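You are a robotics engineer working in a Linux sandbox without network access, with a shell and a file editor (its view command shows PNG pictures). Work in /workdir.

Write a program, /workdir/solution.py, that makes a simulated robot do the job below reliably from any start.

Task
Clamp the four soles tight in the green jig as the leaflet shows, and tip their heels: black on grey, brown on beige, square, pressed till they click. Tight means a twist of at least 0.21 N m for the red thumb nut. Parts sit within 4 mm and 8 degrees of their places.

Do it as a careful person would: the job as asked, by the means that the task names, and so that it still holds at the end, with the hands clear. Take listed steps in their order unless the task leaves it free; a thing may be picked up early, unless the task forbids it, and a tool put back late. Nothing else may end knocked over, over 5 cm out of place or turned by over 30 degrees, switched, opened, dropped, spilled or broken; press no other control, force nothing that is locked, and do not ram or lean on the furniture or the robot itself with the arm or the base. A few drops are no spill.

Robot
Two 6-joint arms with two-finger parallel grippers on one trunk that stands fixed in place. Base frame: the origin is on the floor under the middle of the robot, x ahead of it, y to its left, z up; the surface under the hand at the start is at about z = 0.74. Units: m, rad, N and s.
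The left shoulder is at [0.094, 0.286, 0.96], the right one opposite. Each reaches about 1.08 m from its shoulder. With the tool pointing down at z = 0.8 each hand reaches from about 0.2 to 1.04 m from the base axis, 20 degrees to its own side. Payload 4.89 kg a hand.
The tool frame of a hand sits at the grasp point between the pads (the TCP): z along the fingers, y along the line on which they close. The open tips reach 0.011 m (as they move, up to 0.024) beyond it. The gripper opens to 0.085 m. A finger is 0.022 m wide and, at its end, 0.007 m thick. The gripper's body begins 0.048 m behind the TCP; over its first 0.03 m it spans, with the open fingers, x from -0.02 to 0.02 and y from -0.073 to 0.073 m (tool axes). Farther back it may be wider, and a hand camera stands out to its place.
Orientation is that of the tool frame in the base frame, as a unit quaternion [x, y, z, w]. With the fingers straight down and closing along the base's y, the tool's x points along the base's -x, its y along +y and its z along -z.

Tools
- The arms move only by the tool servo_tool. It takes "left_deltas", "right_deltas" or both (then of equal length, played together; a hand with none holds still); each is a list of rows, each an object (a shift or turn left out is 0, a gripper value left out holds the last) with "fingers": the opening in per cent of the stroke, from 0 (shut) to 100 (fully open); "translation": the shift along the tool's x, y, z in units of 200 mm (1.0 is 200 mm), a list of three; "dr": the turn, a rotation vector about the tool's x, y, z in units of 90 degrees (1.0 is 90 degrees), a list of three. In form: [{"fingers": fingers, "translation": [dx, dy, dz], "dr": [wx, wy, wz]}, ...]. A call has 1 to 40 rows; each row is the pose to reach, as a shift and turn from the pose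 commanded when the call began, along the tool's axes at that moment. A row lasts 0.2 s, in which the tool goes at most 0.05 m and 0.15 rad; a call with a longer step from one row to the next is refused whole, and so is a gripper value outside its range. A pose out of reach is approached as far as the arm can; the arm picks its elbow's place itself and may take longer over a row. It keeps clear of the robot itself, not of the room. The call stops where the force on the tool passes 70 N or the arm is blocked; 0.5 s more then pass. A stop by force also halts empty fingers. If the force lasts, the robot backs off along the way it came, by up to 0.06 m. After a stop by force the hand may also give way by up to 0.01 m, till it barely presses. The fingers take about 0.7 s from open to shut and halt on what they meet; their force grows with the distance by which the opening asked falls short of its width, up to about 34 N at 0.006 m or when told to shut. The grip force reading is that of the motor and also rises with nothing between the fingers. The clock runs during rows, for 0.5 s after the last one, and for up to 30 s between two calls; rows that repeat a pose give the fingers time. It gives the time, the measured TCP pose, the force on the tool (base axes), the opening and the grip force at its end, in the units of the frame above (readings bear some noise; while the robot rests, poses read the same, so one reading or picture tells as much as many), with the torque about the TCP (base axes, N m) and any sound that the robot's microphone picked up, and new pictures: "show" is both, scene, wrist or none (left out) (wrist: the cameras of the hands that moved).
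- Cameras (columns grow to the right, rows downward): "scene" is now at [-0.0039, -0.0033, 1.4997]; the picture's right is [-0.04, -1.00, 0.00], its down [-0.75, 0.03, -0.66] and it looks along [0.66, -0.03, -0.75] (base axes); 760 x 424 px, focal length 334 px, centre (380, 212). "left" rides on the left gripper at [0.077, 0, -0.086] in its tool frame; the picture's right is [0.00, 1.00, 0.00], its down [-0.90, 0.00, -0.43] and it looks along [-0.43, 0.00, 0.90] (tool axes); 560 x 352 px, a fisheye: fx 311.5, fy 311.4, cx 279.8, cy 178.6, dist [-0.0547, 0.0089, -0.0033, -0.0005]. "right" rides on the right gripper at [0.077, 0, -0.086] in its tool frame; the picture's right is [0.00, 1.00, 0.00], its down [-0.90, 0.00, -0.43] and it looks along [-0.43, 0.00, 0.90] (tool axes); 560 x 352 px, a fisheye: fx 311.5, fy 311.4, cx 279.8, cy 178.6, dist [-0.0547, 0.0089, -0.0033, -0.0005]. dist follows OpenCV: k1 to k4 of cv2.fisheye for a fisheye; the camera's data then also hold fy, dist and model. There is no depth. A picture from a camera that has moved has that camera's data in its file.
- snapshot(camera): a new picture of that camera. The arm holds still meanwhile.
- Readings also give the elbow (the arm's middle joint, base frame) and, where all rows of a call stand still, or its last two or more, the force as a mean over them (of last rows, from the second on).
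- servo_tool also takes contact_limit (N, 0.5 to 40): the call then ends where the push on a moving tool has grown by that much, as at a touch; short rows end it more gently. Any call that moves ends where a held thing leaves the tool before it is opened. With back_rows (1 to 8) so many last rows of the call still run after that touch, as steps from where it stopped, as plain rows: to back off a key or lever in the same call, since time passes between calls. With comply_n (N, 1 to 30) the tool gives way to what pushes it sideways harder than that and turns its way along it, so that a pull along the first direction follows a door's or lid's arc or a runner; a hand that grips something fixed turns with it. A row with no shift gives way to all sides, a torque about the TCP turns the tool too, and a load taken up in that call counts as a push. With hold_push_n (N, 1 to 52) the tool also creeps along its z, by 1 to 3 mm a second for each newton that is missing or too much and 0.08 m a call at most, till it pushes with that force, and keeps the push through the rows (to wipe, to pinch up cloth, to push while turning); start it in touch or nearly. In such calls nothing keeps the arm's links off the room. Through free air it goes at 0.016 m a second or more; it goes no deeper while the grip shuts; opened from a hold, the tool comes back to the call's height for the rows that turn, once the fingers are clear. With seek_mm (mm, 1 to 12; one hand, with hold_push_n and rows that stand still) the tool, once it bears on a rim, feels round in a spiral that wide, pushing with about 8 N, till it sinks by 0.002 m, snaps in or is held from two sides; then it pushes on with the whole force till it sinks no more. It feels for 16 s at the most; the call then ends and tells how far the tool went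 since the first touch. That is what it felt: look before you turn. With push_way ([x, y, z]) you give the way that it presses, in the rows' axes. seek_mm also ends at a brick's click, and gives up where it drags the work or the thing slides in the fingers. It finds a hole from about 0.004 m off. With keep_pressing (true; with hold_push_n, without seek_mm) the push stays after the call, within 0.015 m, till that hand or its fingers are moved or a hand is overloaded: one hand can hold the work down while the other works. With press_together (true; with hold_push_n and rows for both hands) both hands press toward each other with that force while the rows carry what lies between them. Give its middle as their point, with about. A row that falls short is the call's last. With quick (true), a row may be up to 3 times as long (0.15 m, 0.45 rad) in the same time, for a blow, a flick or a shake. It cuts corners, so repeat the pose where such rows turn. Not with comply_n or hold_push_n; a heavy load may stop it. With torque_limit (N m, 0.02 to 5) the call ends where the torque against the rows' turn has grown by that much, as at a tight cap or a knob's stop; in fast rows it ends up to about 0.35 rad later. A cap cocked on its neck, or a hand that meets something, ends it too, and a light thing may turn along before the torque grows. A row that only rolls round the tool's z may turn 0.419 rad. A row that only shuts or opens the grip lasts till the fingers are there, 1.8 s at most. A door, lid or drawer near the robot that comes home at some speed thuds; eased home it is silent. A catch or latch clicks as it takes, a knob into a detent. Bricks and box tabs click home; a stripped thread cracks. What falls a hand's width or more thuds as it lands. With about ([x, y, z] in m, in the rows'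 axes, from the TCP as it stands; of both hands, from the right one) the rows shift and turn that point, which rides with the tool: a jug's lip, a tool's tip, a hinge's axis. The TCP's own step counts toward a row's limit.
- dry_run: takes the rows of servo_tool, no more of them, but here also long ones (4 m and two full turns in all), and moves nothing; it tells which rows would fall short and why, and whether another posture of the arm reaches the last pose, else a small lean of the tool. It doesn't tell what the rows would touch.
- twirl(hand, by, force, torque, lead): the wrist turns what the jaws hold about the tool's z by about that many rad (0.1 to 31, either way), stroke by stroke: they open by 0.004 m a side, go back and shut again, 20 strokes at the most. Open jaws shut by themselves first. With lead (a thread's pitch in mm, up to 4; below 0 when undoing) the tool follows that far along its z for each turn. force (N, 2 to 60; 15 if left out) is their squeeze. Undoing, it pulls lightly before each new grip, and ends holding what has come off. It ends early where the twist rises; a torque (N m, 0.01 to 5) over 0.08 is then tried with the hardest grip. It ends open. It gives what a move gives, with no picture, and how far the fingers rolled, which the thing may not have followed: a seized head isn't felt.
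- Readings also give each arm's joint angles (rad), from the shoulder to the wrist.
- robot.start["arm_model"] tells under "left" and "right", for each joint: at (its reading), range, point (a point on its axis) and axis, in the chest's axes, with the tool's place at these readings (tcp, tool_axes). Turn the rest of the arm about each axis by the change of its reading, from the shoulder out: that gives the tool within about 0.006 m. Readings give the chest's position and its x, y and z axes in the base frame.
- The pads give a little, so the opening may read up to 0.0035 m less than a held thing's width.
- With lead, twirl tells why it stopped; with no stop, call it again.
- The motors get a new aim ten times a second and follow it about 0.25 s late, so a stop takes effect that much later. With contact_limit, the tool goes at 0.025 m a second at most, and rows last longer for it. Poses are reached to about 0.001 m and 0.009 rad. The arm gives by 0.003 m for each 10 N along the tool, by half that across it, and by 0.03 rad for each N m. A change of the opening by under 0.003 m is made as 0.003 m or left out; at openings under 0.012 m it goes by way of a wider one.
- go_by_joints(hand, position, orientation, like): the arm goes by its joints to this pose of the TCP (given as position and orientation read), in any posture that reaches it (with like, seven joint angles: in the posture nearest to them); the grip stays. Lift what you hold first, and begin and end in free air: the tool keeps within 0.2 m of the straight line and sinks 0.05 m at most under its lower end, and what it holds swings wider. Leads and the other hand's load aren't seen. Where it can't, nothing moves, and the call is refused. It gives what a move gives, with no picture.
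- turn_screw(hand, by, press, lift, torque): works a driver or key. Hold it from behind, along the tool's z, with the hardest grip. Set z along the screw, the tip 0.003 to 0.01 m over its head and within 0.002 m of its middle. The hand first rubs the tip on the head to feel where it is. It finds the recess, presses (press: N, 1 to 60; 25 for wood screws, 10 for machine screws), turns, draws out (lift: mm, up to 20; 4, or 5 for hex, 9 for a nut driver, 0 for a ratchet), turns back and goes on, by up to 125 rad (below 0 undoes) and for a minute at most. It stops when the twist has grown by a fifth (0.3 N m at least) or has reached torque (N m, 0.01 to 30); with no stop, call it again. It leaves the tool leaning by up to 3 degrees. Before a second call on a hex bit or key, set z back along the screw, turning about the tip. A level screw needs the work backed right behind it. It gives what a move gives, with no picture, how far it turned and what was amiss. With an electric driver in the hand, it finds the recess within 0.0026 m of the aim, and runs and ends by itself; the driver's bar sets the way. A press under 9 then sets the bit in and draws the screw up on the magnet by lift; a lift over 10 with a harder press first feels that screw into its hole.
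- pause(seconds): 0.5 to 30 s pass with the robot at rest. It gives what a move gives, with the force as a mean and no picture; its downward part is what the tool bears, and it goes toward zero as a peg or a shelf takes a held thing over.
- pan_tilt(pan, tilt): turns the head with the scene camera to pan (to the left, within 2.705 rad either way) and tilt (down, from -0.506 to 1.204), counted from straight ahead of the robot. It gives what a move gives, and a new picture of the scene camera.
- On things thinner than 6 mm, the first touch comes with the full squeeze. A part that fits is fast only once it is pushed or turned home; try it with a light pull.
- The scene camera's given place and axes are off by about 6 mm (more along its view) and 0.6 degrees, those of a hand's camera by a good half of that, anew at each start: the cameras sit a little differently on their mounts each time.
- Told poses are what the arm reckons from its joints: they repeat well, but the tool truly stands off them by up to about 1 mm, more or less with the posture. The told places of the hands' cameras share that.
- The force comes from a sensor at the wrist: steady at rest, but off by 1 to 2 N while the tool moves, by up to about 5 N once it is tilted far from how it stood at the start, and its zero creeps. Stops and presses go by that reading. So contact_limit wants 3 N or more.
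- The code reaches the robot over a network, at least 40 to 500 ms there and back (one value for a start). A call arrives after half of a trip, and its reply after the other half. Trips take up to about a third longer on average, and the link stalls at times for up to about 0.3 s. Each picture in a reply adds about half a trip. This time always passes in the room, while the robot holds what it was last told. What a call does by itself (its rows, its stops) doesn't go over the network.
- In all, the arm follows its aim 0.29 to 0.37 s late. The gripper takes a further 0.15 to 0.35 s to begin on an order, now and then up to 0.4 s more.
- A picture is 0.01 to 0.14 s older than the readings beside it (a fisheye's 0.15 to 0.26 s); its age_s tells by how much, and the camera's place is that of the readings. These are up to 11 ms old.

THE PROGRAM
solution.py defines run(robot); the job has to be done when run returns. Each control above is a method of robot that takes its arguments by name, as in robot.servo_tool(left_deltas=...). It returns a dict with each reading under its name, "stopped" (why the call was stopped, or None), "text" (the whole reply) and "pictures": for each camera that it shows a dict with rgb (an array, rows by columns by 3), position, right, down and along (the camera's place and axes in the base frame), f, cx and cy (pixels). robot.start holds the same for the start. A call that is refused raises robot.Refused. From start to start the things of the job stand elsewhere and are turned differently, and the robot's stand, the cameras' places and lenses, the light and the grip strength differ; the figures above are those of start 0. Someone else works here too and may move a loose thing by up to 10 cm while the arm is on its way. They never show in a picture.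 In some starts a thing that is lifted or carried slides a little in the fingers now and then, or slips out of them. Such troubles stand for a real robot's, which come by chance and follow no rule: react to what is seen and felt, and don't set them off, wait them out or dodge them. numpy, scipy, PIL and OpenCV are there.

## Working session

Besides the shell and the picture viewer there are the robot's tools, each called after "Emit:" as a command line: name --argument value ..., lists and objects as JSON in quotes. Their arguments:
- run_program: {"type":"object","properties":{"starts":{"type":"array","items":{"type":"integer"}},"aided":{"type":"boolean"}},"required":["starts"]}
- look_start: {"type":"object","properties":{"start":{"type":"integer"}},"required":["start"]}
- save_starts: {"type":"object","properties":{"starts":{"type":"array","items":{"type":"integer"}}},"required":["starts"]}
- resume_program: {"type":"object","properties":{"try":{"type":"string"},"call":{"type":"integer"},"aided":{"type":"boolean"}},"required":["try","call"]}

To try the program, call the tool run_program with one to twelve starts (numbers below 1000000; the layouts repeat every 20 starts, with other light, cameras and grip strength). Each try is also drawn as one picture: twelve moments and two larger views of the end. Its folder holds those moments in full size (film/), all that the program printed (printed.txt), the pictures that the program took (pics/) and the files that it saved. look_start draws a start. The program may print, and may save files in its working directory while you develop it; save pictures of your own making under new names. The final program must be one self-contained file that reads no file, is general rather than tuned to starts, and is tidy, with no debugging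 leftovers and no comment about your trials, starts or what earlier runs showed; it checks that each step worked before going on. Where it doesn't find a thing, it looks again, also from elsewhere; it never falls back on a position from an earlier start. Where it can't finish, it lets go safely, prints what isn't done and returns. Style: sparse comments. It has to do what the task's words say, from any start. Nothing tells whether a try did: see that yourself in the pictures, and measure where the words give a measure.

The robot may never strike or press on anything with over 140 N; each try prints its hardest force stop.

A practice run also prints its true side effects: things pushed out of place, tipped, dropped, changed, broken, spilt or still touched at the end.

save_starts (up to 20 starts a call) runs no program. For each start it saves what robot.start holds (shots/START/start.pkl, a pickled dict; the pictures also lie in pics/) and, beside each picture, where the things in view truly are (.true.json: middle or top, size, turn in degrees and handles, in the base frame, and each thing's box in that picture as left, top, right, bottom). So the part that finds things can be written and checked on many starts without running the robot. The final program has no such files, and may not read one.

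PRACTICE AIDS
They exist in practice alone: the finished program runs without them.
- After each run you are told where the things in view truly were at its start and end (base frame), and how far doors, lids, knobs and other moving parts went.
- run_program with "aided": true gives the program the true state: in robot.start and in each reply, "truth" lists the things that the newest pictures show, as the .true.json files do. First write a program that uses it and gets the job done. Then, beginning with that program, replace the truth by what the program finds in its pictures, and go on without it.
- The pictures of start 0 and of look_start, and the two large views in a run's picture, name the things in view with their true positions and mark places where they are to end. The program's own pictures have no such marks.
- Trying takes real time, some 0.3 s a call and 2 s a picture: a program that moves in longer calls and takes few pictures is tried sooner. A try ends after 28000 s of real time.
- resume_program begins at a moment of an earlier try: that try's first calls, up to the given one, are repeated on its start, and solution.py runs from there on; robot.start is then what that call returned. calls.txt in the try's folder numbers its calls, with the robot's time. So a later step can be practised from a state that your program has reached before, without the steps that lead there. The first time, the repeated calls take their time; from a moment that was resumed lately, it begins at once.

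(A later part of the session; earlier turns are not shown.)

Emit:
run_program --starts '[120,132]' --aided true

```text
start 120: the program ran to its end; ended at 88 s after 22 calls; force stops 0; side effects: none; picture: runs/020_start120/film.png
truly, at the start (base frame, m): left grey sandal sole middle [0.618, 0.263, 0.763], turned -178.0 degrees; right grey sandal sole middle [0.618, -0.263, 0.763], turned 179.0 degrees; left beige sandal sole middle [0.618, 0.369, 0.763], turned 179.0 degrees; right beige sandal sole middle [0.561, -0.402, 0.763], turned 180.0 degrees; clamp bar middle [0.792, 0.123, 0.747], turned 90.0 degrees; red thumb nut middle [0.814, 0.35, 0.749], turned -23.0 degrees; red thumb nut middle [0.628, 0.453, 0.749], turned 167.0 degrees; black peg tip middle [0.806, -0.231, 0.748], turned 64.0 degrees; black peg tip middle [0.862, -0.427, 0.748], turned -114.0 degrees; brown peg tip middle [0.904, -0.268, 0.748], turned -102.0 degrees; brown peg tip middle [0.571, -0.046, 0.76], turned 11.0 degrees; tip holder middle [0.832, -0.319, 0.753], turned -86.0 degrees; tipping leaflet middle [0.924, 0.009, 0.873], turned -89.0 degrees; water coupling middle [0.645, 0.525, 0.772], turned 90.0 degrees; seat core middle [0.55, 0.525, 0.748], turned -90.0 degrees; copper sprue bush middle [0.7, 0.525, 0.762], turned -90.0 degrees
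truly, at the end (base frame, m): left grey sandal sole middle [0.618, 0.263, 0.763], turned -178.0 degrees; right grey sandal sole middle [0.618, -0.263, 0.763], turned 179.0 degrees; left beige sandal sole middle [0.618, 0.369, 0.763], turned 179.0 degrees; right beige sandal sole middle [0.561, -0.402, 0.763], turned 180.0 degrees; clamp bar middle [0.792, 0.123, 0.747], turned 90.0 degrees; red thumb nut middle [0.814, 0.35, 0.749], turned -23.0 degrees; red thumb nut middle [0.628, 0.453, 0.749], turned 167.0 degrees; black peg tip middle [0.806, -0.231, 0.748], turned 64.0 degrees; black peg tip middle [0.862, -0.427, 0.748], turned -114.0 degrees; brown peg tip middle [0.904, -0.268, 0.748], turned -102.0 degrees; brown peg tip middle [0.571, -0.046, 0.76], turned 11.0 degrees; tip holder middle [0.832, -0.319, 0.753], turned -86.0 degrees; cavity block middle [0.55, 0.602, 0.766], turned -90.0 degrees; brass thumb nut middle [0.53, 0.69, 0.749], turned 90.0 degrees; seat core middle [0.55, 0.525, 0.748], turned -90.0 degrees; core pin middle [0.53, 0.765, 0.758], turned -90.0 degrees
jig [0.646 0.002] 0.0 leaflet [0.83158917 0.77392704 0.74      ] table [ 0.198 -0.95 ] [1.018 0.946]
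92.4957160949707
leaflet [0.827 0.774 0.74 ]
tip holder [ 0.832 -0.319  0.739]
left grey sole [0.617 0.262 0.74 ]
right grey sole [ 0.618 -0.262  0.74 ]
left beige sole [0.617 0.367 0.741]
right beige sole [ 0.561 -0.401  0.739]
clamp bar [0.791 0.123 0.746]
red nut [0.627 0.453 0.753]
red nut [0.812 0.35  0.753]
black tip [ 0.862 -0.427  0.754]
black tip [ 0.806 -0.231  0.753]
brown tip [ 0.57  -0.046  0.766]
brown tip [ 0.904 -0.268  0.753]

start 132: the program ran to its end; ended at 86 s after 22 calls; force stops 0; side effects: none; picture: runs/020_start132/film.png
truly, at the start (base frame, m): left grey sandal sole middle [0.718, 0.413, 0.763], turned -178.0 degrees; right grey sandal sole middle [0.718, -0.113, 0.763], turned 179.0 degrees; left beige sandal sole middle [0.718, 0.519, 0.763], turned 179.0 degrees; right beige sandal sole middle [0.638, -0.248, 0.763], turned 177.0 degrees; clamp bar middle [0.9, 0.15, 0.747], turned -90.0 degrees; red thumb nut middle [0.964, 0.457, 0.749], turned -153.0 degrees; red thumb nut middle [0.726, 0.599, 0.749], turned 90.0 degrees; black peg tip middle [0.809, 0.071, 0.76], turned -97.0 degrees; black peg tip middle [0.739, 0.162, 0.76], turned -86.0 degrees; brown peg tip middle [0.954, -0.099, 0.748], turned -128.0 degrees; brown peg tip middle [0.669, -0.002, 0.76], turned 158.0 degrees; seat core middle [0.65, 0.675, 0.748], turned -90.0 degrees; cavity block middle [0.65, 0.752, 0.766], turned -90.0 degrees; water coupling middle [0.745, 0.675, 0.772], turned 90.0 degrees
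truly, at the end (base frame, m): left grey sandal sole middle [0.718, 0.413, 0.763], turned -178.0 degrees; right grey sandal sole middle [0.718, -0.113, 0.763], turned 179.0 degrees; left beige sandal sole middle [0.718, 0.519, 0.763], turned 179.0 degrees; right beige sandal sole middle [0.638, -0.248, 0.763], turned 177.0 degrees; clamp bar middle [0.9, 0.15, 0.747], turned -90.0 degrees; red thumb nut middle [0.964, 0.457, 0.749], turned -153.0 degrees; red thumb nut middle [0.726, 0.599, 0.749], turned 90.0 degrees; black peg tip middle [0.809, 0.071, 0.76], turned -97.0 degrees; brown peg tip middle [0.954, -0.099, 0.748], turned -128.0 degrees; brown peg tip middle [0.669, -0.002, 0.76], turned 158.0 degrees; tip holder middle [0.905, -0.165, 0.753], turned -90.0 degrees; seat core middle [0.65, 0.675, 0.748], turned -90.0 degrees; cavity block middle [0.65, 0.752, 0.766], turned -90.0 degrees; tipping leaflet middle [1.028, 0.145, 0.873], turned -89.0 degrees; water coupling middle [0.745, 0.675, 0.772], turned 90.0 degrees; cavity block middle [0.75, 0.752, 0.766], turned 90.0 degrees
jig [0.758 0.13 ] 0.0 leaflet [0.91691864 0.12200344 0.74      ] table [ 0.314 -0.95 ] [1.13  0.946]
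93.77974724769592
leaflet [0.934 0.122 0.74 ]
tip holder [ 0.905 -0.165  0.74 ]
left grey sole [0.718 0.412 0.74 ]
right grey sole [ 0.718 -0.111  0.74 ]
left beige sole [0.718 0.517 0.74 ]
right beige sole [ 0.638 -0.247  0.74 ]
clamp bar [0.9   0.15  0.746]
red nut [0.963 0.457 0.753]
red nut [0.725 0.599 0.753]
black tip [0.739 0.162 0.766]
black tip [0.809 0.071 0.766]
brown tip [ 0.668 -0.002  0.767]
brown tip [ 0.954 -0.099  0.755]
```

```bash
cd /workdir && ls -la . src dev runs && wc -l src/*.py
```

```text
.:
total 108
drwxr-xr-x 10 agent agent  4096 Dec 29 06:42 .
drwxr-xr-x 22 root  root   4096 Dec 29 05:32 ..
drwxr-xr-x  2 agent agent  4096 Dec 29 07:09 __pycache__
-rw-r--r--  1 agent agent   293 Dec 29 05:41 corr0.pkl
drwxr-xr-x  2 agent agent  4096 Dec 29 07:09 dev
drwxr-xr-x  2 agent agent  4096 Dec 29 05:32 pics
drwxr-xr-x 42 agent agent  4096 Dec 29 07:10 runs
drwxr-xr-x 22 agent agent  4096 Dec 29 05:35 shots
-rw-r--r--  1 agent agent 47642 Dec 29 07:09 solution.py
drwxr-xr-x  2 agent agent  4096 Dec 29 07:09 src
drwxr-xr-x  3 agent agent  4096 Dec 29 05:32 start0
-rw-r--r--  1 agent agent   655 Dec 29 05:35 summ.py
-rw-r--r--  1 agent agent  1312 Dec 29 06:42 t1.py
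drwxr-xr-x  2 agent agent  4096 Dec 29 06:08 v

dev:
total 144
drwxr-xr-x  2 agent agent  4096 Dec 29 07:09 .
drwxr-xr-x 10 agent agent  4096 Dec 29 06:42 ..
-rw-r--r--  1 agent agent  3054 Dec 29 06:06 base0.py
-rwxr-xr-x  1 agent agent   138 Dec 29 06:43 build.sh
-rw-r--r--  1 agent agent   494 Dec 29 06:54 cal.py
-rw-r--r--  1 agent agent  9933 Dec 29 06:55 calib.pkl
-rw-r--r--  1 agent agent  3716 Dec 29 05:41 cam0.py
-rw-r--r--  1 agent agent  1015 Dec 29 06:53 col0.py
-rw-r--r--  1 agent agent   839 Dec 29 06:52 crops.py
-rw-r--r--  1 agent agent  1300 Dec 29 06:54 data.py
-rw-r--r--  1 agent agent   320 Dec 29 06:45 dmont.py
-rw-r--r--  1 agent agent  1620 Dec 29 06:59 ev1.py
-rw-r--r--  1 agent agent  1030 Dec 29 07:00 ev2.py
-rw-r--r--  1 agent agent  2364 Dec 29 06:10 exp_build.py
-rw-r--r--  1 agent agent  3458 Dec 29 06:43 exp_data.py
-rw-r--r--  1 agent agent   790 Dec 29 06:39 exp_hand.py
-rw-r--r--  1 agent agent  1772 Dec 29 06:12 exp_nut.py
-rw-r--r--  1 agent agent   949 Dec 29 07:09 exp_survey.py
-rw-r--r--  1 agent agent  1868 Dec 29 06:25 exp_tip.py
-rw-r--r--  1 agent agent   235 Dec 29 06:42 lib.py
-rw-r--r--  1 agent agent  1707 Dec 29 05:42 meas.py
-rw-r--r--  1 agent agent 33617 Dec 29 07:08 merged.py
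-rw-r--r--  1 agent agent   980 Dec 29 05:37 mont.py
-rw-r--r--  1 agent agent   351 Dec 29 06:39 off.json
-rw-r--r--  1 agent agent   970 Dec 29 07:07 show.py
-rw-r--r--  1 agent agent   448 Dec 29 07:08 t.py

runs:
total 168
drwxr-xr-x 42 agent agent 4096 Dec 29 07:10 .
drwxr-xr-x 10 agent agent 4096 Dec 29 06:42 ..
drwxr-xr-x  4 agent agent 4096 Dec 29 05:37 002_start0
drwxr-xr-x  4 agent agent 4096 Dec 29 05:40 003_start0
drwxr-xr-x  4 agent agent 4096 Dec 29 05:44 004_start0
drwxr-xr-x  4 agent agent 4096 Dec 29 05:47 005_start0
drwxr-xr-x  4 agent agent 4096 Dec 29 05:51 006_start0
drwxr-xr-x  4 agent agent 4096 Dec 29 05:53 007_start0
drwxr-xr-x  4 agent agent 4096 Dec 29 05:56 008_start0
drwxr-xr-x  4 agent agent 4096 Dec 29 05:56 008_start17
drwxr-xr-x  4 agent agent 4096 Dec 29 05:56 008_start3
drwxr-xr-x  4 agent agent 4096 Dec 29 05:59 009_start0
drwxr-xr-x  4 agent agent 4096 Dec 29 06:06 010_start0
drwxr-xr-x  4 agent agent 4096 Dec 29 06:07 011_start0
drwxr-xr-x  4 agent agent 4096 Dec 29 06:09 012_start20
drwxr-xr-x  4 agent agent 4096 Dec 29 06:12 013_start40
drwxr-xr-x  4 agent agent 4096 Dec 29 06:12 013_start60
drwxr-xr-x  4 agent agent 4096 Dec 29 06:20 014_start60
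drwxr-xr-x  4 agent agent 4096 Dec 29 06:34 015_start60
drwxr-xr-x  4 agent agent 4096 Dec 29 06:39 016_start0
drwxr-xr-x  4 agent agent 4096 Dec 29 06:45 017_start100
drwxr-xr-x  4 agent agent 4096 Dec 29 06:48 018_start101
drwxr-xr-x  4 agent agent 4096 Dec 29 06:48 018_start102
drwxr-xr-x  4 agent agent 4096 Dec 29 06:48 018_start103
drwxr-xr-x  4 agent agent 4096 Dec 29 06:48 018_start104
drwxr-xr-x  4 agent agent 4096 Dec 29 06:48 018_start105
drwxr-xr-x  4 agent agent 4096 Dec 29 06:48 018_start106
drwxr-xr-x  4 agent agent 4096 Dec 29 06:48 018_start107
drwxr-xr-x  4 agent agent 4096 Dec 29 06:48 018_start108
drwxr-xr-x  4 agent agent 4096 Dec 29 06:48 018_start109
drwxr-xr-x  4 agent agent 4096 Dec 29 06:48 018_start110
drwxr-xr-x  4 agent agent 4096 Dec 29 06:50 019_start111
drwxr-xr-x  4 agent agent 4096 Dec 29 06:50 019_start112
drwxr-xr-x  4 agent agent 4096 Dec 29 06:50 019_start113
drwxr-xr-x  4 agent agent 4096 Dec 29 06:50 019_start114
drwxr-xr-x  4 agent agent 4096 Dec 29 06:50 019_start115
drwxr-xr-x  4 agent agent 4096 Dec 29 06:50 019_start116
drwxr-xr-x  4 agent agent 4096 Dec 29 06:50 019_start117
drwxr-xr-x  4 agent agent 4096 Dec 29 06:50 019_start118
drwxr-xr-x  4 agent agent 4096 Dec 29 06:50 019_start119
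drwxr-xr-x  4 agent agent 4096 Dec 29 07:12 020_start120
drwxr-xr-x  4 agent agent 4096 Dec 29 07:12 020_start132

src:
total 68
drwxr-xr-x  2 agent agent  4096 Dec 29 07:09 .
drwxr-xr-x 10 agent agent  4096 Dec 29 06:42 ..
-rw-r--r--  1 agent agent  3807 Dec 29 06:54 a_base.py
-rw-r--r--  1 agent agent  7690 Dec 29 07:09 a_models.py
-rw-r--r--  1 agent agent  4816 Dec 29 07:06 b_view.py
-rw-r--r--  1 agent agent  5047 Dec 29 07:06 c_fit.py
-rw-r--r--  1 agent agent  4917 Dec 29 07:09 c_search.py
-rw-r--r--  1 agent agent  6378 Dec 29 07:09 d_arm.py
-rw-r--r--  1 agent agent  2959 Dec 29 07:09 e_terrain.py
-rw-r--r--  1 agent agent 11079 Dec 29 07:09 f_bench.py
  120 src/a_base.py
  174 src/a_models.py
  109 src/b_view.py
  104 src/c_fit.py
   93 src/c_search.py
  134 src/d_arm.py
   63 src/e_terrain.py
  207 src/f_bench.py
 1004 total
```

```bash
cd /workdir && cat src/a_base.py src/a_models.py
```

```text
"""Clamp four soles in the green jig and tip their heels, as the leaflet shows."""
import itertools
import math

import cv2
import numpy as np
from scipy.optimize import least_squares
from scipy.spatial.transform import Rotation

TABLE = 0.74
UP = np.array([0.0, 0.0, 1.0])
FULL_OPENING = 0.085


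class Trouble(Exception):
    """A step went wrong; it is looked at afresh and tried again."""


# ---------------------------------------------------------------- geometry

def turned(vector):
    return cv2.Rodrigues(np.asarray(vector, float))[0]


def turn_of(matrix):
    return Rotation.from_matrix(matrix[:3, :3]).as_rotvec()


def rigid(turn, place):
    pose = np.eye(4)
    pose[:3, :3], pose[:3, 3] = turn, place
    return pose


def placed(place, yaw=0.0, pitch=0.0, roll=0.0):
    return rigid(turned([0, 0, yaw]) @ turned([0, pitch, 0]) @ turned([roll, 0, 0]), place)


def shifted(pose, by):
    return rigid(pose[:3, :3], pose[:3, 3] + by)


def inverse(pose):
    return rigid(pose[:3, :3].T, -pose[:3, :3].T @ pose[:3, 3])


def apply(pose, points):
    return np.asarray(points, float) @ pose[:3, :3].T + pose[:3, 3]


def heading(pose):
    return math.atan2(pose[1, 0], pose[0, 0])


def tilt(pose):
    return math.acos(np.clip(pose[2, 2], -1, 1))


def wrapped(angle, period=2 * math.pi):
    return (angle + period / 2) % period - period / 2


def apart(a, b):
    return math.hypot(a[0] - b[0], a[1] - b[1])


def box(x, y, z):
    return np.array(list(itertools.product(x, y, z)), float)


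def circle(centre, radius, count=16):
    angles = np.arange(count) * 2 * math.pi / count
    return centre + radius * np.stack([np.cos(angles), np.sin(angles), 0 * angles], 1)


def cylinder(x, y, radius, z, count=16):
    return np.vstack([circle(np.array([x, y, level]), radius, count) for level in z])


def skin(corners, spacing):
    """Points on the faces of the box round these corners."""
    ticks = [np.linspace(low, high, math.ceil((high - low) / spacing) + 1)
             for low, high in zip(corners.min(0), corners.max(0))]
    points = np.stack(np.meshgrid(*ticks), -1).reshape(-1, 3)
    return points[((points == corners.min(0)) | (points == corners.max(0))).any(1)]


DOWN = placed([0, 0, 0], pitch=math.pi)


def tool_pose(place, yaw=0.0, pitch=0.0, roll=0.0):
    """Fingers down; at yaw 0 the camera is on the robot's side, and a positive pitch lowers it."""
    return placed(place, yaw, -pitch, roll) @ DOWN


def tool_angles(pose):
    return Rotation.from_matrix((pose @ DOWN)[:3, :3]).as_euler("ZYX") * [1, -1, 1]


def finger_reach(opening):
    """How far the finger ends stand beyond the grasp point."""
    return math.sqrt(0.05749 ** 2 - (opening / 2 - 0.0055) ** 2) - 0.033


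def finger_solids(opening):
    inner, end = opening / 2, finger_reach(opening)
    finger = [box((-0.011, 0.011), (inner, inner + 0.007), (end - 0.007, end)),
              box((-0.011, 0.011), (inner, inner + 0.012), (end - 0.04, end - 0.007)),
              box((-0.016, 0.016), (inner, inner + 0.032), (end - 0.062, end - 0.04)),
              box((-0.02, 0.02), (0.04, 0.06), (-0.095, end - 0.062)),
              box((-0.012, 0.012), (0.06, 0.073), (-0.095, end - 0.08))]
    return finger + [solid * [1, -1, 1] for solid in finger] + [box((-0.02, 0.02), (-0.045, 0.045), (-0.1, -0.048))]


def hand_points(opening):
    """Points all over the hand, its wrist and its camera, in the tool's frame."""
    solids = finger_solids(opening) + [box((-0.057, -0.036), (-0.018, 0.018), (-0.122, -0.082)),
                                       box((0.04, 0.099), (-0.02, 0.02), (-0.12, -0.08))]
    wrist = cylinder(0, 0, 0.04, np.arange(-0.29, -0.095, 0.01), 24)
    return np.vstack([wrist] + [skin(solid, min(0.01, max(0.003, np.ptp(solid, axis=0).min() / 3))) for solid in solids])


# ---------------------------------------------------------------- the kit
# The jig's frame lies on its plate between the studs, x toward the heels.

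PLATE = box((-0.172, 0.103), (-0.19, 0.19), (-0.012, 0))
JIG_TOP = TABLE + 0.012
SLOTS = (0.1425, 0.0475, -0.0475, -0.1425)
STUDS = (0.095, -0.095)
STUD_HEIGHT = 0.042
JIG_SOLIDS = ([PLATE, box((-0.171, -0.142), (-0.185, 0.185), (0, 0.011))]
              + [cylinder(x, slot + y, 0.004, (0, 0.011))
                 for slot in SLOTS for x, y in ((0.058, 0.03), (0.058, -0.03), (0.092, 0))]
              + [cylinder(0, y, radius, (0, top)) for y in STUDS for radius, top in ((0.009, 0.012), (0.004, STUD_HEIGHT))])
JIG_MARKS = ([(cylinder(0.0618, slot, 0.023, [0], 32), "tan") for slot in SLOTS]
             + [(cylinder(-0.109, slot, 0.017, [0], 32), colour) for slot, colour in zip(SLOTS, ("white", "yellow") * 2)])
SOLE_SEAT = -0.0387
BAR_SEAT = 0.021
NUT_SEAT = 0.0408
RING = np.array([0.1056, 0, 0.0457])
LABEL = np.array([-0.0702, 0, 0.016])
SOLE_WIDTHS = ((-0.121, 0.021), (-0.09, 0.033), (-0.07, 0.039), (-0.045, 0.043), (-0.02, 0.041), (0.0, 0.033),
               (0.025, 0.023), (0.05, 0.022), (0.09, 0.025), (0.11, 0.021), (0.125, 0.009))


class Thing:
    """A loose thing.

    solids: what to keep clear of. marks: outlines and colours that a top view shows, sought at these yaws and levels.
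    parts: what is fitted to the pictures, the pose giving by about the leeway; a true fit has at least this support.
    """
    cell, yaws, levels = 0.004, [0.0], [TABLE]
    leeway, support = (0.002, 0.002, 0.002, 0.0, 0.0, 0.1), 0.6

    def __init__(self, name):
        self.name, self.pose, self.fast = name, None, False

    @property
    def place(self):
        return self.pose[:3, 3]

    def standing(self):
        return [] if self.pose is None else [apply(self.pose, solid) for solid in self.solids]

    def parts_at(self, pose):
        return self.parts

    def guesses(self, pose):
        return [(pose, self.leeway)]


class Part(Thing):
    """A thing to be handled.

    The pads close on the point, their ends one of the depths beyond it; held, it reads between the widths.
    """
    point, rolls, distance = np.zeros(3), [0.0], 0.14

    def upright(self):
        return tilt(self.pose) < 0.3

    def grip_axes(self):
        return [self.pose[:3, 1], -self.pose[:3, 1]]

    def leans(self):
        """Pitches of the tool, each with how far off the pads' middle the point is taken."""
        return [(pitch, 0.0) for pitch in (0.0, 0.15, -0.15, 0.3, -0.3, 0.45)]

    def ways_down(self, hold):
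        """Pitch and roll of the tool for setting it down, each with a cost."""
        return [(-lean_of(hold), 0.0, 0.0)]


def lean_of(hold):
    """How far a held thing is tipped about the closing line while the fingers point down."""
    return math.atan2(hold[0, 2], -hold[2, 2])


class Sole(Part):
    """Its frame lies under its middle, x toward the heel."""
    yaws, levels = np.radians(np.arange(0, 360, 4)), [TABLE + 0.004, JIG_TOP + 0.01]
    leeway, support = (0.002, 0.002, 0.002, 0.003, 0.015, 0.03), 0.7
    solids = [np.vstack([box([x], (-width, width), (0, 0.016)) for x, width in SOLE_WIDTHS[first:last]])
              for first, last in ((0, 6), (5, 7), (6, 11))]
    solids += [cylinder(0.1, 0, 0.023, (0, 0.026)), box((0.097, 0.114), (-0.0085, 0.0085), (0, RING[2]))]
    room = [box((-0.14, 0.02), (-0.06, 0.06), [0]), box((-0.015, 0.05), (-0.072, 0.072), [0]), box((0, 0.143), (-0.043, 0.043), [0])]
    point, depths = np.array([0.017, 0, 0.008]), (0.006, 0.003, 0.0)
    openings, widths = (0.08, 0.074), (0.03, 0.058)

    def __init__(self, hand, colour, slot):
        super().__init__(f"{hand} {colour} sole")
        self.colour, self.slot = colour, slot
        label = circle(LABEL, 0.017, 32), "white" if hand == "left" else "yellow"
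        self.parts = [label, (circle(RING, 0.00535), "steel")]
        rim = [(x, side * width, 0.016) for side in (1, -1) for x, width in SOLE_WIDTHS[:9][::side]]
        self.marks = [(np.array(rim), colour), label]

    def guesses(self, pose):
        level = placed(pose[:3, 3], heading(pose))
        return [(pose, self.leeway)] + [(level @ placed(LABEL, yaw, pitch) @ placed(-LABEL), self.leeway)
                                        for pitch in (0, -0.06, 0.06) for yaw in np.radians([0, 3, -3, 6, -6])]


class Bar(Part):
    yaws, levels = np.radians(np.arange(0, 180, 2)), [TABLE + 0.01, JIG_TOP + 0.025]
    leeway, support = (0.002, 0.002, 0.002, 0.003, 0.03, 0.05), 0.62
    solids = [box((-0.175, 0.175), (-0.012, 0.012), (-0.007, 0.007))]
    room = [box((-0.192, 0.192), (-0.029, 0.029), [0]), box((-0.032, 0.032), (-0.045, 0.045), [0])]
    marks = [(solids[0][1::2], "steel")]
    parts = marks + [(cylinder(x, 0, 0.0045, [0.0062]), "hole") for x in STUDS]
    depths, rolls = (0.004, 0.001, -0.002), (0.0, 0.12, -0.12)
    openings, widths = (0.036, 0.031), (0.01, 0.027)

    def guesses(self, pose):
        return [(pose @ placed([x, 0, 0]), self.leeway) for x in (0, 0.005, -0.005, 0.01, -0.01, 0.015, -0.015)]


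class Small(Part):
    """A flat head on a stem, which may topple; its frame lies in the middle of the head."""
    cell, distance = 0.002, 0.075
    room = []

    def guesses(self, pose):
        flat, free = (0.002, 0.002, 0.002, 0.0, 0.0, 0.3), (0.002, 0.002, 0.002, 0.3, 0.3, 0.3)
        yaw = heading(pose) if tilt(pose) < 0.3 else 0.0
        return [(placed(pose[:3, 3], yaw + more), flat) for more in self.yaws]

    def grip_axes(self):
        axes = [side * self.pose[:3, axis] for axis in (0, 1) for side in (1, -1)]
        return [axis for axis in axes if abs(axis[2]) < 0.72]


class Nut(Small):
    levels = TABLE + np.array([0.0128, 0.035, 0.057])
    solids = [cylinder(0, 0, 0.015, (-0.006, 0.0062), 24), cylinder(0, 0, 0.009, (-0.0128, 0))]
    parts = marks = [(cylinder(0, 0, 0.0148, (-0.0052, 0.0062), 32), "red")]
    depths, openings, widths = (0.0085, 0.006, 0.004), (0.044, 0.037), (0.026, 0.032)

    def grip_axes(self):
        return list(circle(np.zeros(3), 1, 12)) if self.upright() else super().grip_axes()


class Tip(Small):
    yaws, levels = np.radians([0, 30, 60]), TABLE + np.array([0.004, 0.015, 0.027, 0.04])
    support = 0.55
    solids = [box((-0.009, 0.009), (-0.009, 0.009), (-0.0025, 0.0025)), cylinder(0, 0, 0.0015, (-0.0145, 0), 8)]
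    depths, openings, widths = (0.0055, 0.004, 0.0025), (0.028, 0.023), (0.0155, 0.02)

    def __init__(self, colour):
        super().__init__(f"{colour} tip")
        self.colour = colour
        head = np.vstack([box((-x, x), (-y, y), (-0.001, 0.0022)) for x, y in ((0.0087, 0.0077), (0.0077, 0.0087))])
        self.parts = self.marks = [(head, colour)]


class Holder(Thing):
    yaws = np.radians(np.arange(0, 180, 5))
    support = 0.5
    solids = [box((-0.08, 0.08), (-0.02, 0.02), (0, 0.012))]
    solids += [cylinder(x, 0, 0.0054, (0, 0.026)) for x in (-0.054, -0.018, 0.018, 0.054)]
    marks = [(solids[0], "beige")]
    parts = marks + [(socket[16:], "steel") for socket in solids[1:]]


class Leaflet(Thing):
    """Its frame lies in the middle of its front foot."""
    yaws = np.radians(np.arange(-30, 31, 2))
    leeway, support = (0.003, 0.0, 0.0, 0.0, 0.0, 0.03), 0.3
    solids = [box((0.193 * part, 0.2), (-0.21, 0.21), (0, 0.265 * (part + 0.0125))) for part in np.arange(0, 1, 0.0125)]
    marks = [(box((0, 0.04), (-0.21, 0.21), [0.002]), "steel")]
    parts = [(np.vstack([box((0, 0.03), (-0.21, 0.21), [0]), box([0.03], (-0.21, 0.21), [0.041])]), "steel")]

    def guesses(self, pose):
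        return [(pose @ placed([x, 0, 0]), self.leeway) for x in (0, 0.007, -0.007)]
```

```bash
cd /workdir && cat src/b_view.py src/c_fit.py src/c_search.py
```

```text
# ---------------------------------------------------------------- cameras

# Mean and spread of log(red / green), log(blue / green) and log brightness, the last against the table's.
COLOURS = {
    "table": ((-0.27, 0.19, 0.0), (0.13, 0.1, 1.1)),
    "jig": ((-0.35, -0.10, -0.15), (0.17, 0.09, 0.9)),
    "white": ((0.0, -0.02, 0.65), (0.1, 0.09, 0.45)),
    "yellow": ((0.16, -1.1, 0.25), (0.17, 0.55, 0.5)),
    "tan": ((0.16, -0.32, 0.05), (0.1, 0.11, 0.55)),
    "beige": ((0.22, -0.36, 0.05), (0.1, 0.13, 0.7)),
    "grey": ((0.02, 0.12, -0.3), (0.09, 0.07, 0.5)),
    "steel": ((0.0, 0.0, 0.3), (0.09, 0.08, 0.6)),
    "black": ((0.01, 0.05, -0.85), (0.12, 0.1, 0.7)),
    "brown": ((0.45, -0.27, -0.5), (0.18, 0.18, 0.7)),
    "red": ((1.1, -0.1, -0.5), (0.5, 0.25, 0.9)),
    "hole": ((0.0, 0.05, -1.5), (0.3, 0.3, 1.2)),
}


def likeness(tones, colour):
    mean, spread = np.array(COLOURS[colour], np.float32)
    return 1 / (1 + (((tones - mean) / spread) ** 2).sum(-1) ** 3)


def tones_of(rgb):
    """The picture's log colours, freed of the cast and exposure that the table and jig show."""
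    red, green, blue = np.moveaxis(np.log(cv2.GaussianBlur(rgb, (0, 0), 0.8) + 4), -1, 0)
    tones = np.stack([red - green, blue - green, (red + green + blue) / 3], -1)
    off = np.vstack([tones[::4, ::4].reshape(-1, 3) - COLOURS[name][0] for name in ("table", "jig")])
    cast = np.zeros(3)
    for width in (0.14, 0.1, 0.07):
        near = np.linalg.norm((off - cast)[:, :2], axis=1) < width
        cast = np.median(off[near], 0) if near.any() else cast
    return (tones - cast).astype(np.float32)


def picture_axes(picture):
    u, _, vt = np.linalg.svd(np.array([picture["right"], picture["down"], picture["along"]], float).T)
    return u @ vt


class Lens:
    """Where a hand's camera sits: a shift from the grasp point and a small turn, in the camera's axes."""

    def __init__(self, picture, grasp_point):
        self.told = np.r_[(picture["position"] - np.array(grasp_point)) @ picture_axes(picture), 0, 0, 0]
        self.mount = self.told.copy()


class View:
    def __init__(self, picture, lens=None, tool=None, opening=0.0):
        self.rgb = picture["rgb"].astype(np.float32)
        self.tones = tones_of(self.rgb)
        self.focus = np.array([picture["f"], picture.get("fy", picture["f"])])
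        self.centre = np.array([picture["cx"], picture["cy"]])
        self.bend = picture.get("dist")
        self.told = rigid(picture_axes(picture), picture["position"] if lens is None else tool[:3, 3])
        self.lens, self.tool, self.opening = lens, tool, opening
        self.place()
        self.mask_hand()

    def place(self):
        mount = np.zeros(6) if self.lens is None else self.lens.mount
        self.pose = self.told @ rigid(turned(mount[3:]), mount[:3])
        self.eye = self.pose[:3, 3]

    def mask_hand(self):
        """Marks the pixels that the hand leaves open."""
        hidden = np.zeros(self.rgb.shape[:2], np.uint8)
        for solid in finger_solids(self.opening) if self.lens else ():
            cv2.fillConvexPoly(hidden, cv2.convexHull(self.project(apply(self.tool, skin(solid, 0.02))).astype(np.int32)), 1)
        self.open = 1 - cv2.dilate(hidden, np.ones((9, 9))).astype(np.float32)

    def bent(self, angle):
        return np.polyval([*self.bend[::-1], 1], angle * angle)

    def project(self, points):
        local = (np.asarray(points, float) - self.eye) @ self.pose[:3, :3]
        if self.bend is None:
            scale = 1 / np.maximum(local[..., 2], 1e-6)
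        else:
            across = np.hypot(local[..., 0], local[..., 1]) + 1e-12
            angle = np.minimum(np.arctan2(across, local[..., 2]), 1.4)
            scale = angle * self.bent(angle) / across
        return self.centre + self.focus * local[..., :2] * scale[..., None]

    def ray(self, pixels):
        flat = (np.asarray(pixels, float) - self.centre) / self.focus
        depth = np.ones(flat.shape[:-1] + (1,))
        if self.bend is not None:
            angle = across = np.linalg.norm(flat, axis=-1, keepdims=True) + 1e-12
            for _ in range(6):
                angle = np.minimum(across / self.bent(angle), 1.4)
            depth = across / np.tan(angle)
        rays = np.concatenate([flat, depth], -1) @ self.pose[:3, :3].T
        return rays / np.linalg.norm(rays, axis=-1, keepdims=True)

    def on_level(self, pixels, height):
        rays = self.ray(pixels)
        return self.eye + rays * ((height - self.eye[2]) / np.minimum(rays[..., 2:], -1e-3))

    def shows(self, points):
        return self.sample(self.open, self.project(points)[None])[0]

    def sample(self, layer, pixels):
        pixels = np.clip(pixels, -9, 9999).astype(np.float32)
        return cv2.remap(layer, pixels[..., 0], pixels[..., 1], cv2.INTER_LINEAR)


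# ---------------------------------------------------------------- fitting shapes to pictures

def outline(view, pose, solid):
    """Points along the outline of a convex solid, in its own frame, with their pixels and outward normals."""
    rays = apply(pose, solid) - view.eye
    toward = rays.mean(0) / np.linalg.norm(rays.mean(0))
    flat = rays @ np.linalg.svd(toward[None])[2][1:].T / np.maximum(rays @ toward, 1e-4)[:, None]
    corners = solid[cv2.convexHull(flat.astype(np.float32) * 1000, returnPoints=False)[:, 0]]
    corners = np.vstack([corners, corners[:1]])
    run = np.r_[0, np.linalg.norm(np.diff(view.project(apply(pose, corners)), axis=0), axis=1).cumsum()]
    count = int(np.clip(run[-1] / 2.5, 12, 150))
    at = (np.arange(count) + 0.5) / count * run[-1]
    points, ahead = (np.stack([np.interp(at + step, run, axis) for axis in corners.T], 1) for step in (0, 0.05))
    pixels = view.project(apply(pose, points))
    normals = (view.project(apply(pose, ahead)) - pixels)[:, ::-1] * [1, -1]
    normals /= np.linalg.norm(normals, axis=1, keepdims=True) + 1e-12
    return points, pixels, normals * np.sign(((pixels - pixels.mean(0)) * normals).sum())


class Edges:
    """Where a view shows the rim of a solid's colour, within reach (pixels) of its outline."""

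    def __init__(self, view, pose, solid, colour, reach):
        points, pixels, normals = outline(view, pose, solid)
        steps = np.arange(-reach - 2, reach + 2.1, 0.5)
        lines = pixels[:, None] + steps[:, None] * normals[:, None]
        seen = view.sample(view.open, lines).min(1) > 0.9
        along = normals[:, None, ::-1] * [1, -1]
        rgb = sum(view.sample(view.rgb, lines + shift * along) for shift in (-1, 0, 1)) / 3
        alike = likeness(view.sample(view.tones, lines), colour)
        slope = np.linalg.norm(rgb[:, 5:-3] - rgb[:, 3:-5], axis=-1)
        rim = alike[:, :-8] - alike[:, 8:]
        best = (slope * (rim + 0.1 * alike[:, :-8])).argmax(1)
        rows = np.arange(len(best))
        near = np.abs(np.arange(slope.shape[1]) - best[:, None]) <= 3
        weight = near * np.maximum(slope - 0.6 * slope[rows, best, None], 0) + 1e-9
        found = seen & (rim[rows, best] > 0.25)
        self.view, self.tried = view, seen.sum()
        self.points, self.normals = points[found], normals[found]
        self.offsets = ((pixels * normals).sum(1) + weight @ steps[4:-4] / weight.sum(1))[found]

    def misses(self, pose):
        return (self.view.project(apply(pose, self.points)) * self.normals).sum(1) - self.offsets


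def nudged(pose, change):
    return pose @ rigid(turned(change[3:]), change[:3])


def solve(misses, leeway, scale):
    """The change, held within about the leeway, that makes the misses least; far misses count little."""
    change = np.zeros(len(leeway))
    for _ in range(5):
        now = misses(change * leeway)
        slopes = np.stack([(misses((change + 1e-3 * unit) * leeway) - now) / 1e-3 if free else 0 * now
                           for unit, free in zip(np.eye(len(leeway)), leeway)], 1)
        weighted = slopes.T / (1 + (now / scale) ** 2)
        change -= np.linalg.solve(weighted @ slopes + np.eye(len(leeway)), weighted @ now + change)
    return change * leeway


def fit(views, pose, parts, leeway, reaches=(6, 3, 2)):
    """Moves the pose till the parts' outlines lie on the pictures' edges; also gives the share that do."""
    for reach in reaches:
        edges = [[Edges(view, pose, solid, colour, reach) for view in views] for solid, colour in parts]
        found = [(index, edge) for index, part in enumerate(edges) for edge in part if len(edge.points)]
        if not found:
            return pose, 0.0

        def misses(change):
            moved, swell = nudged(pose, change[:6]), change[6:]
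            return np.concatenate([edge.misses(moved) + swell[index] for index, edge in found])

        pose = nudged(pose, solve(misses, np.r_[leeway, [0.2] * len(parts)], reach / 4)[:6])
    return pose, np.mean([support(part, pose) for part in edges])


def support(edges, pose):
    good = sum((1 / (1 + edge.misses(pose) ** 4)).sum() for edge in edges)
    return good / max(sum(edge.tried for edge in edges), 10)


def calibrate(views, jig):
    """Finds the camera's seat on the hand and the jig's pose together, from the marks on the jig."""
    lens = views[0].lens
    leeway = np.array([0.003, 0.003, 0.003, 0.005, 0.005, 0.005, 0.01, 0.01, 0, 0, 0, 0.03])
    for reach in (20, 12, 6, 3, 2):
        edges = [Edges(view, jig, solid, colour, reach) for view in views for solid, colour in JIG_MARKS]
        mount = lens.mount

        def misses(change):
            lens.mount = mount + change[:6]
            for view in views:
                view.place()
            return np.concatenate([edge.misses(nudged(jig, change[6:])) for edge in edges])

        change = solve(misses, leeway, reach / 4)
        misses(change)
        jig = nudged(jig, change[6:])
    for view in views:
        view.mask_hand()
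    return jig, support(edges, jig)


# ---------------------------------------------------------------- searching

class Plan:
    """Views laid over each other as a map of the table between two corners."""

    def __init__(self, views, low, high, cell):
        self.views, self.low, self.cell, self.laid = views, np.array(low[:2]), cell, {}
        self.xs, self.ys = (np.arange(low[axis], high[axis], cell) for axis in (0, 1))

    def grid(self, height):
        return np.stack(np.broadcast_arrays(self.xs[:, None], self.ys, height), -1)

    def lay(self, height):
        """For each view, its tones at this height and how much they count."""
        if height not in self.laid:
            grid = self.grid(height)
            self.laid = {height: []}
            for view in self.views:
                pixels = view.project(grid)
                weight = view.sample(view.open, pixels) / ((grid - view.eye) ** 2).sum(-1) ** 2
                self.laid[height].append((view.sample(view.tones, pixels), weight.astype(np.float32)))
        return self.laid[height]

    def layer(self, colour, height):
        laid = self.lay(height)
        return sum(likeness(tones, colour) * weight for tones, weight in laid) / (sum(weight for _, weight in laid) + 1e-3)

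    def bare(self, height):
        """Where some view shows table or jig through this height, and where any view reaches."""
        laid = self.lay(height)
        bare = [(likeness(tones, "table") + likeness(tones, "jig") > 0.5) & (weight > 1) for tones, weight in laid]
        return np.any(bare, 0), np.any([weight > 1 for _, weight in laid], 0)

    def extent(self, mask):
        """The convex outline of the mask's large patches."""
        mask = cv2.morphologyEx(mask.astype(np.uint8), cv2.MORPH_OPEN, np.ones((5, 5)))
        _, patches, sizes, _ = cv2.connectedComponentsWithStats(mask)
        large = (sizes[patches, cv2.CC_STAT_AREA] * self.cell ** 2 > 0.008) & (mask > 0)
        return cv2.convexHull(self.grid(0)[large][:, :2].astype(np.float32))[:, 0]

    def strips(self, mask, top):
        """The mask as solids of this height."""
        steps = np.argwhere(np.diff(mask, axis=1, prepend=False, append=False)).reshape(-1, 4)
        return [box(self.low[0] + self.cell * (row + np.array([-0.5, 0.5])),
                    self.low[1] + self.cell * (np.array([first, last]) - 0.5), [top]) for row, first, _, last in steps]

    def stencil(self, corners, yaw):
        """Weighs what lies inside the outline against a band round it."""
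        if len(np.unique(corners[:, 2])) > 1 or len(corners) == 4:
            corners = corners[cv2.convexHull(corners[:, :2].astype(np.float32), returnPoints=False)[:, 0]]
        corners = apply(placed([0, 0, 0], yaw), corners)[:, 1::-1] / self.cell
        half = int(np.abs(corners).max()) + 5
        inside = np.zeros((2 * half + 1,) * 2, np.float32)
        cv2.fillPoly(inside, [np.rint((corners + half) * 16).astype(np.int32)], 1, shift=4)
        band = cv2.dilate(inside, np.ones((7, 7))) - inside
        return inside / inside.sum() - 0.7 * band / band.sum()

    def matches(self, marks, yaws, levels, least, allowed=None):
        """Poses at which the marks show, best first."""
        best = np.zeros((len(self.xs), len(self.ys)), np.float32)
        how = np.zeros(best.shape + (2,))
        for level in levels:
            layers = [self.layer(colour, level + corners[:, 2].max()) for corners, colour in marks]
            for yaw in yaws:
                score = np.min([cv2.filter2D(layer, -1, self.stencil(corners, yaw), borderType=cv2.BORDER_CONSTANT)
                                for layer, (corners, _) in zip(layers, marks)], 0)
                how[score > best + 1e-3] = level, yaw
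                best = np.maximum(best, score)
        peaks = np.argwhere((best == cv2.dilate(best, np.ones((11, 11)))) & (best > least))
        found = [(placed([self.xs[i], self.ys[j], how[i, j, 0]], how[i, j, 1]), best[i, j]) for i, j in peaks]
        found = [(pose, score) for pose, score in found if allowed is None or allowed(pose)]
        return sorted(found, key=lambda match: -match[1])[:12]


def middles(thing, pose):
    return apply(pose, [solid.mean(0) for solid, _ in thing.parts_at(pose)])


def locate(views, thing, pose):
    """The best fit of the thing near this pose, in the closest views that show it, with its support."""
    targets = middles(thing, pose)
    views = [view for view in views if view.shows(targets).max() > 0.5]
    views = sorted(views, key=lambda view: np.linalg.norm(view.eye - targets.mean(0)))[:6]
    best = pose, thing.leeway, 0.0
    for guess, leeway in thing.guesses(pose):
        found, share = fit(views, guess, thing.parts_at(guess), leeway)
        if share > best[2] + 0.02:
            best = found, leeway, share
        if share > thing.support + 0.17:
            break
    return fit(views, best[0], thing.parts_at(best[0]), best[1], (2, 2))
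```

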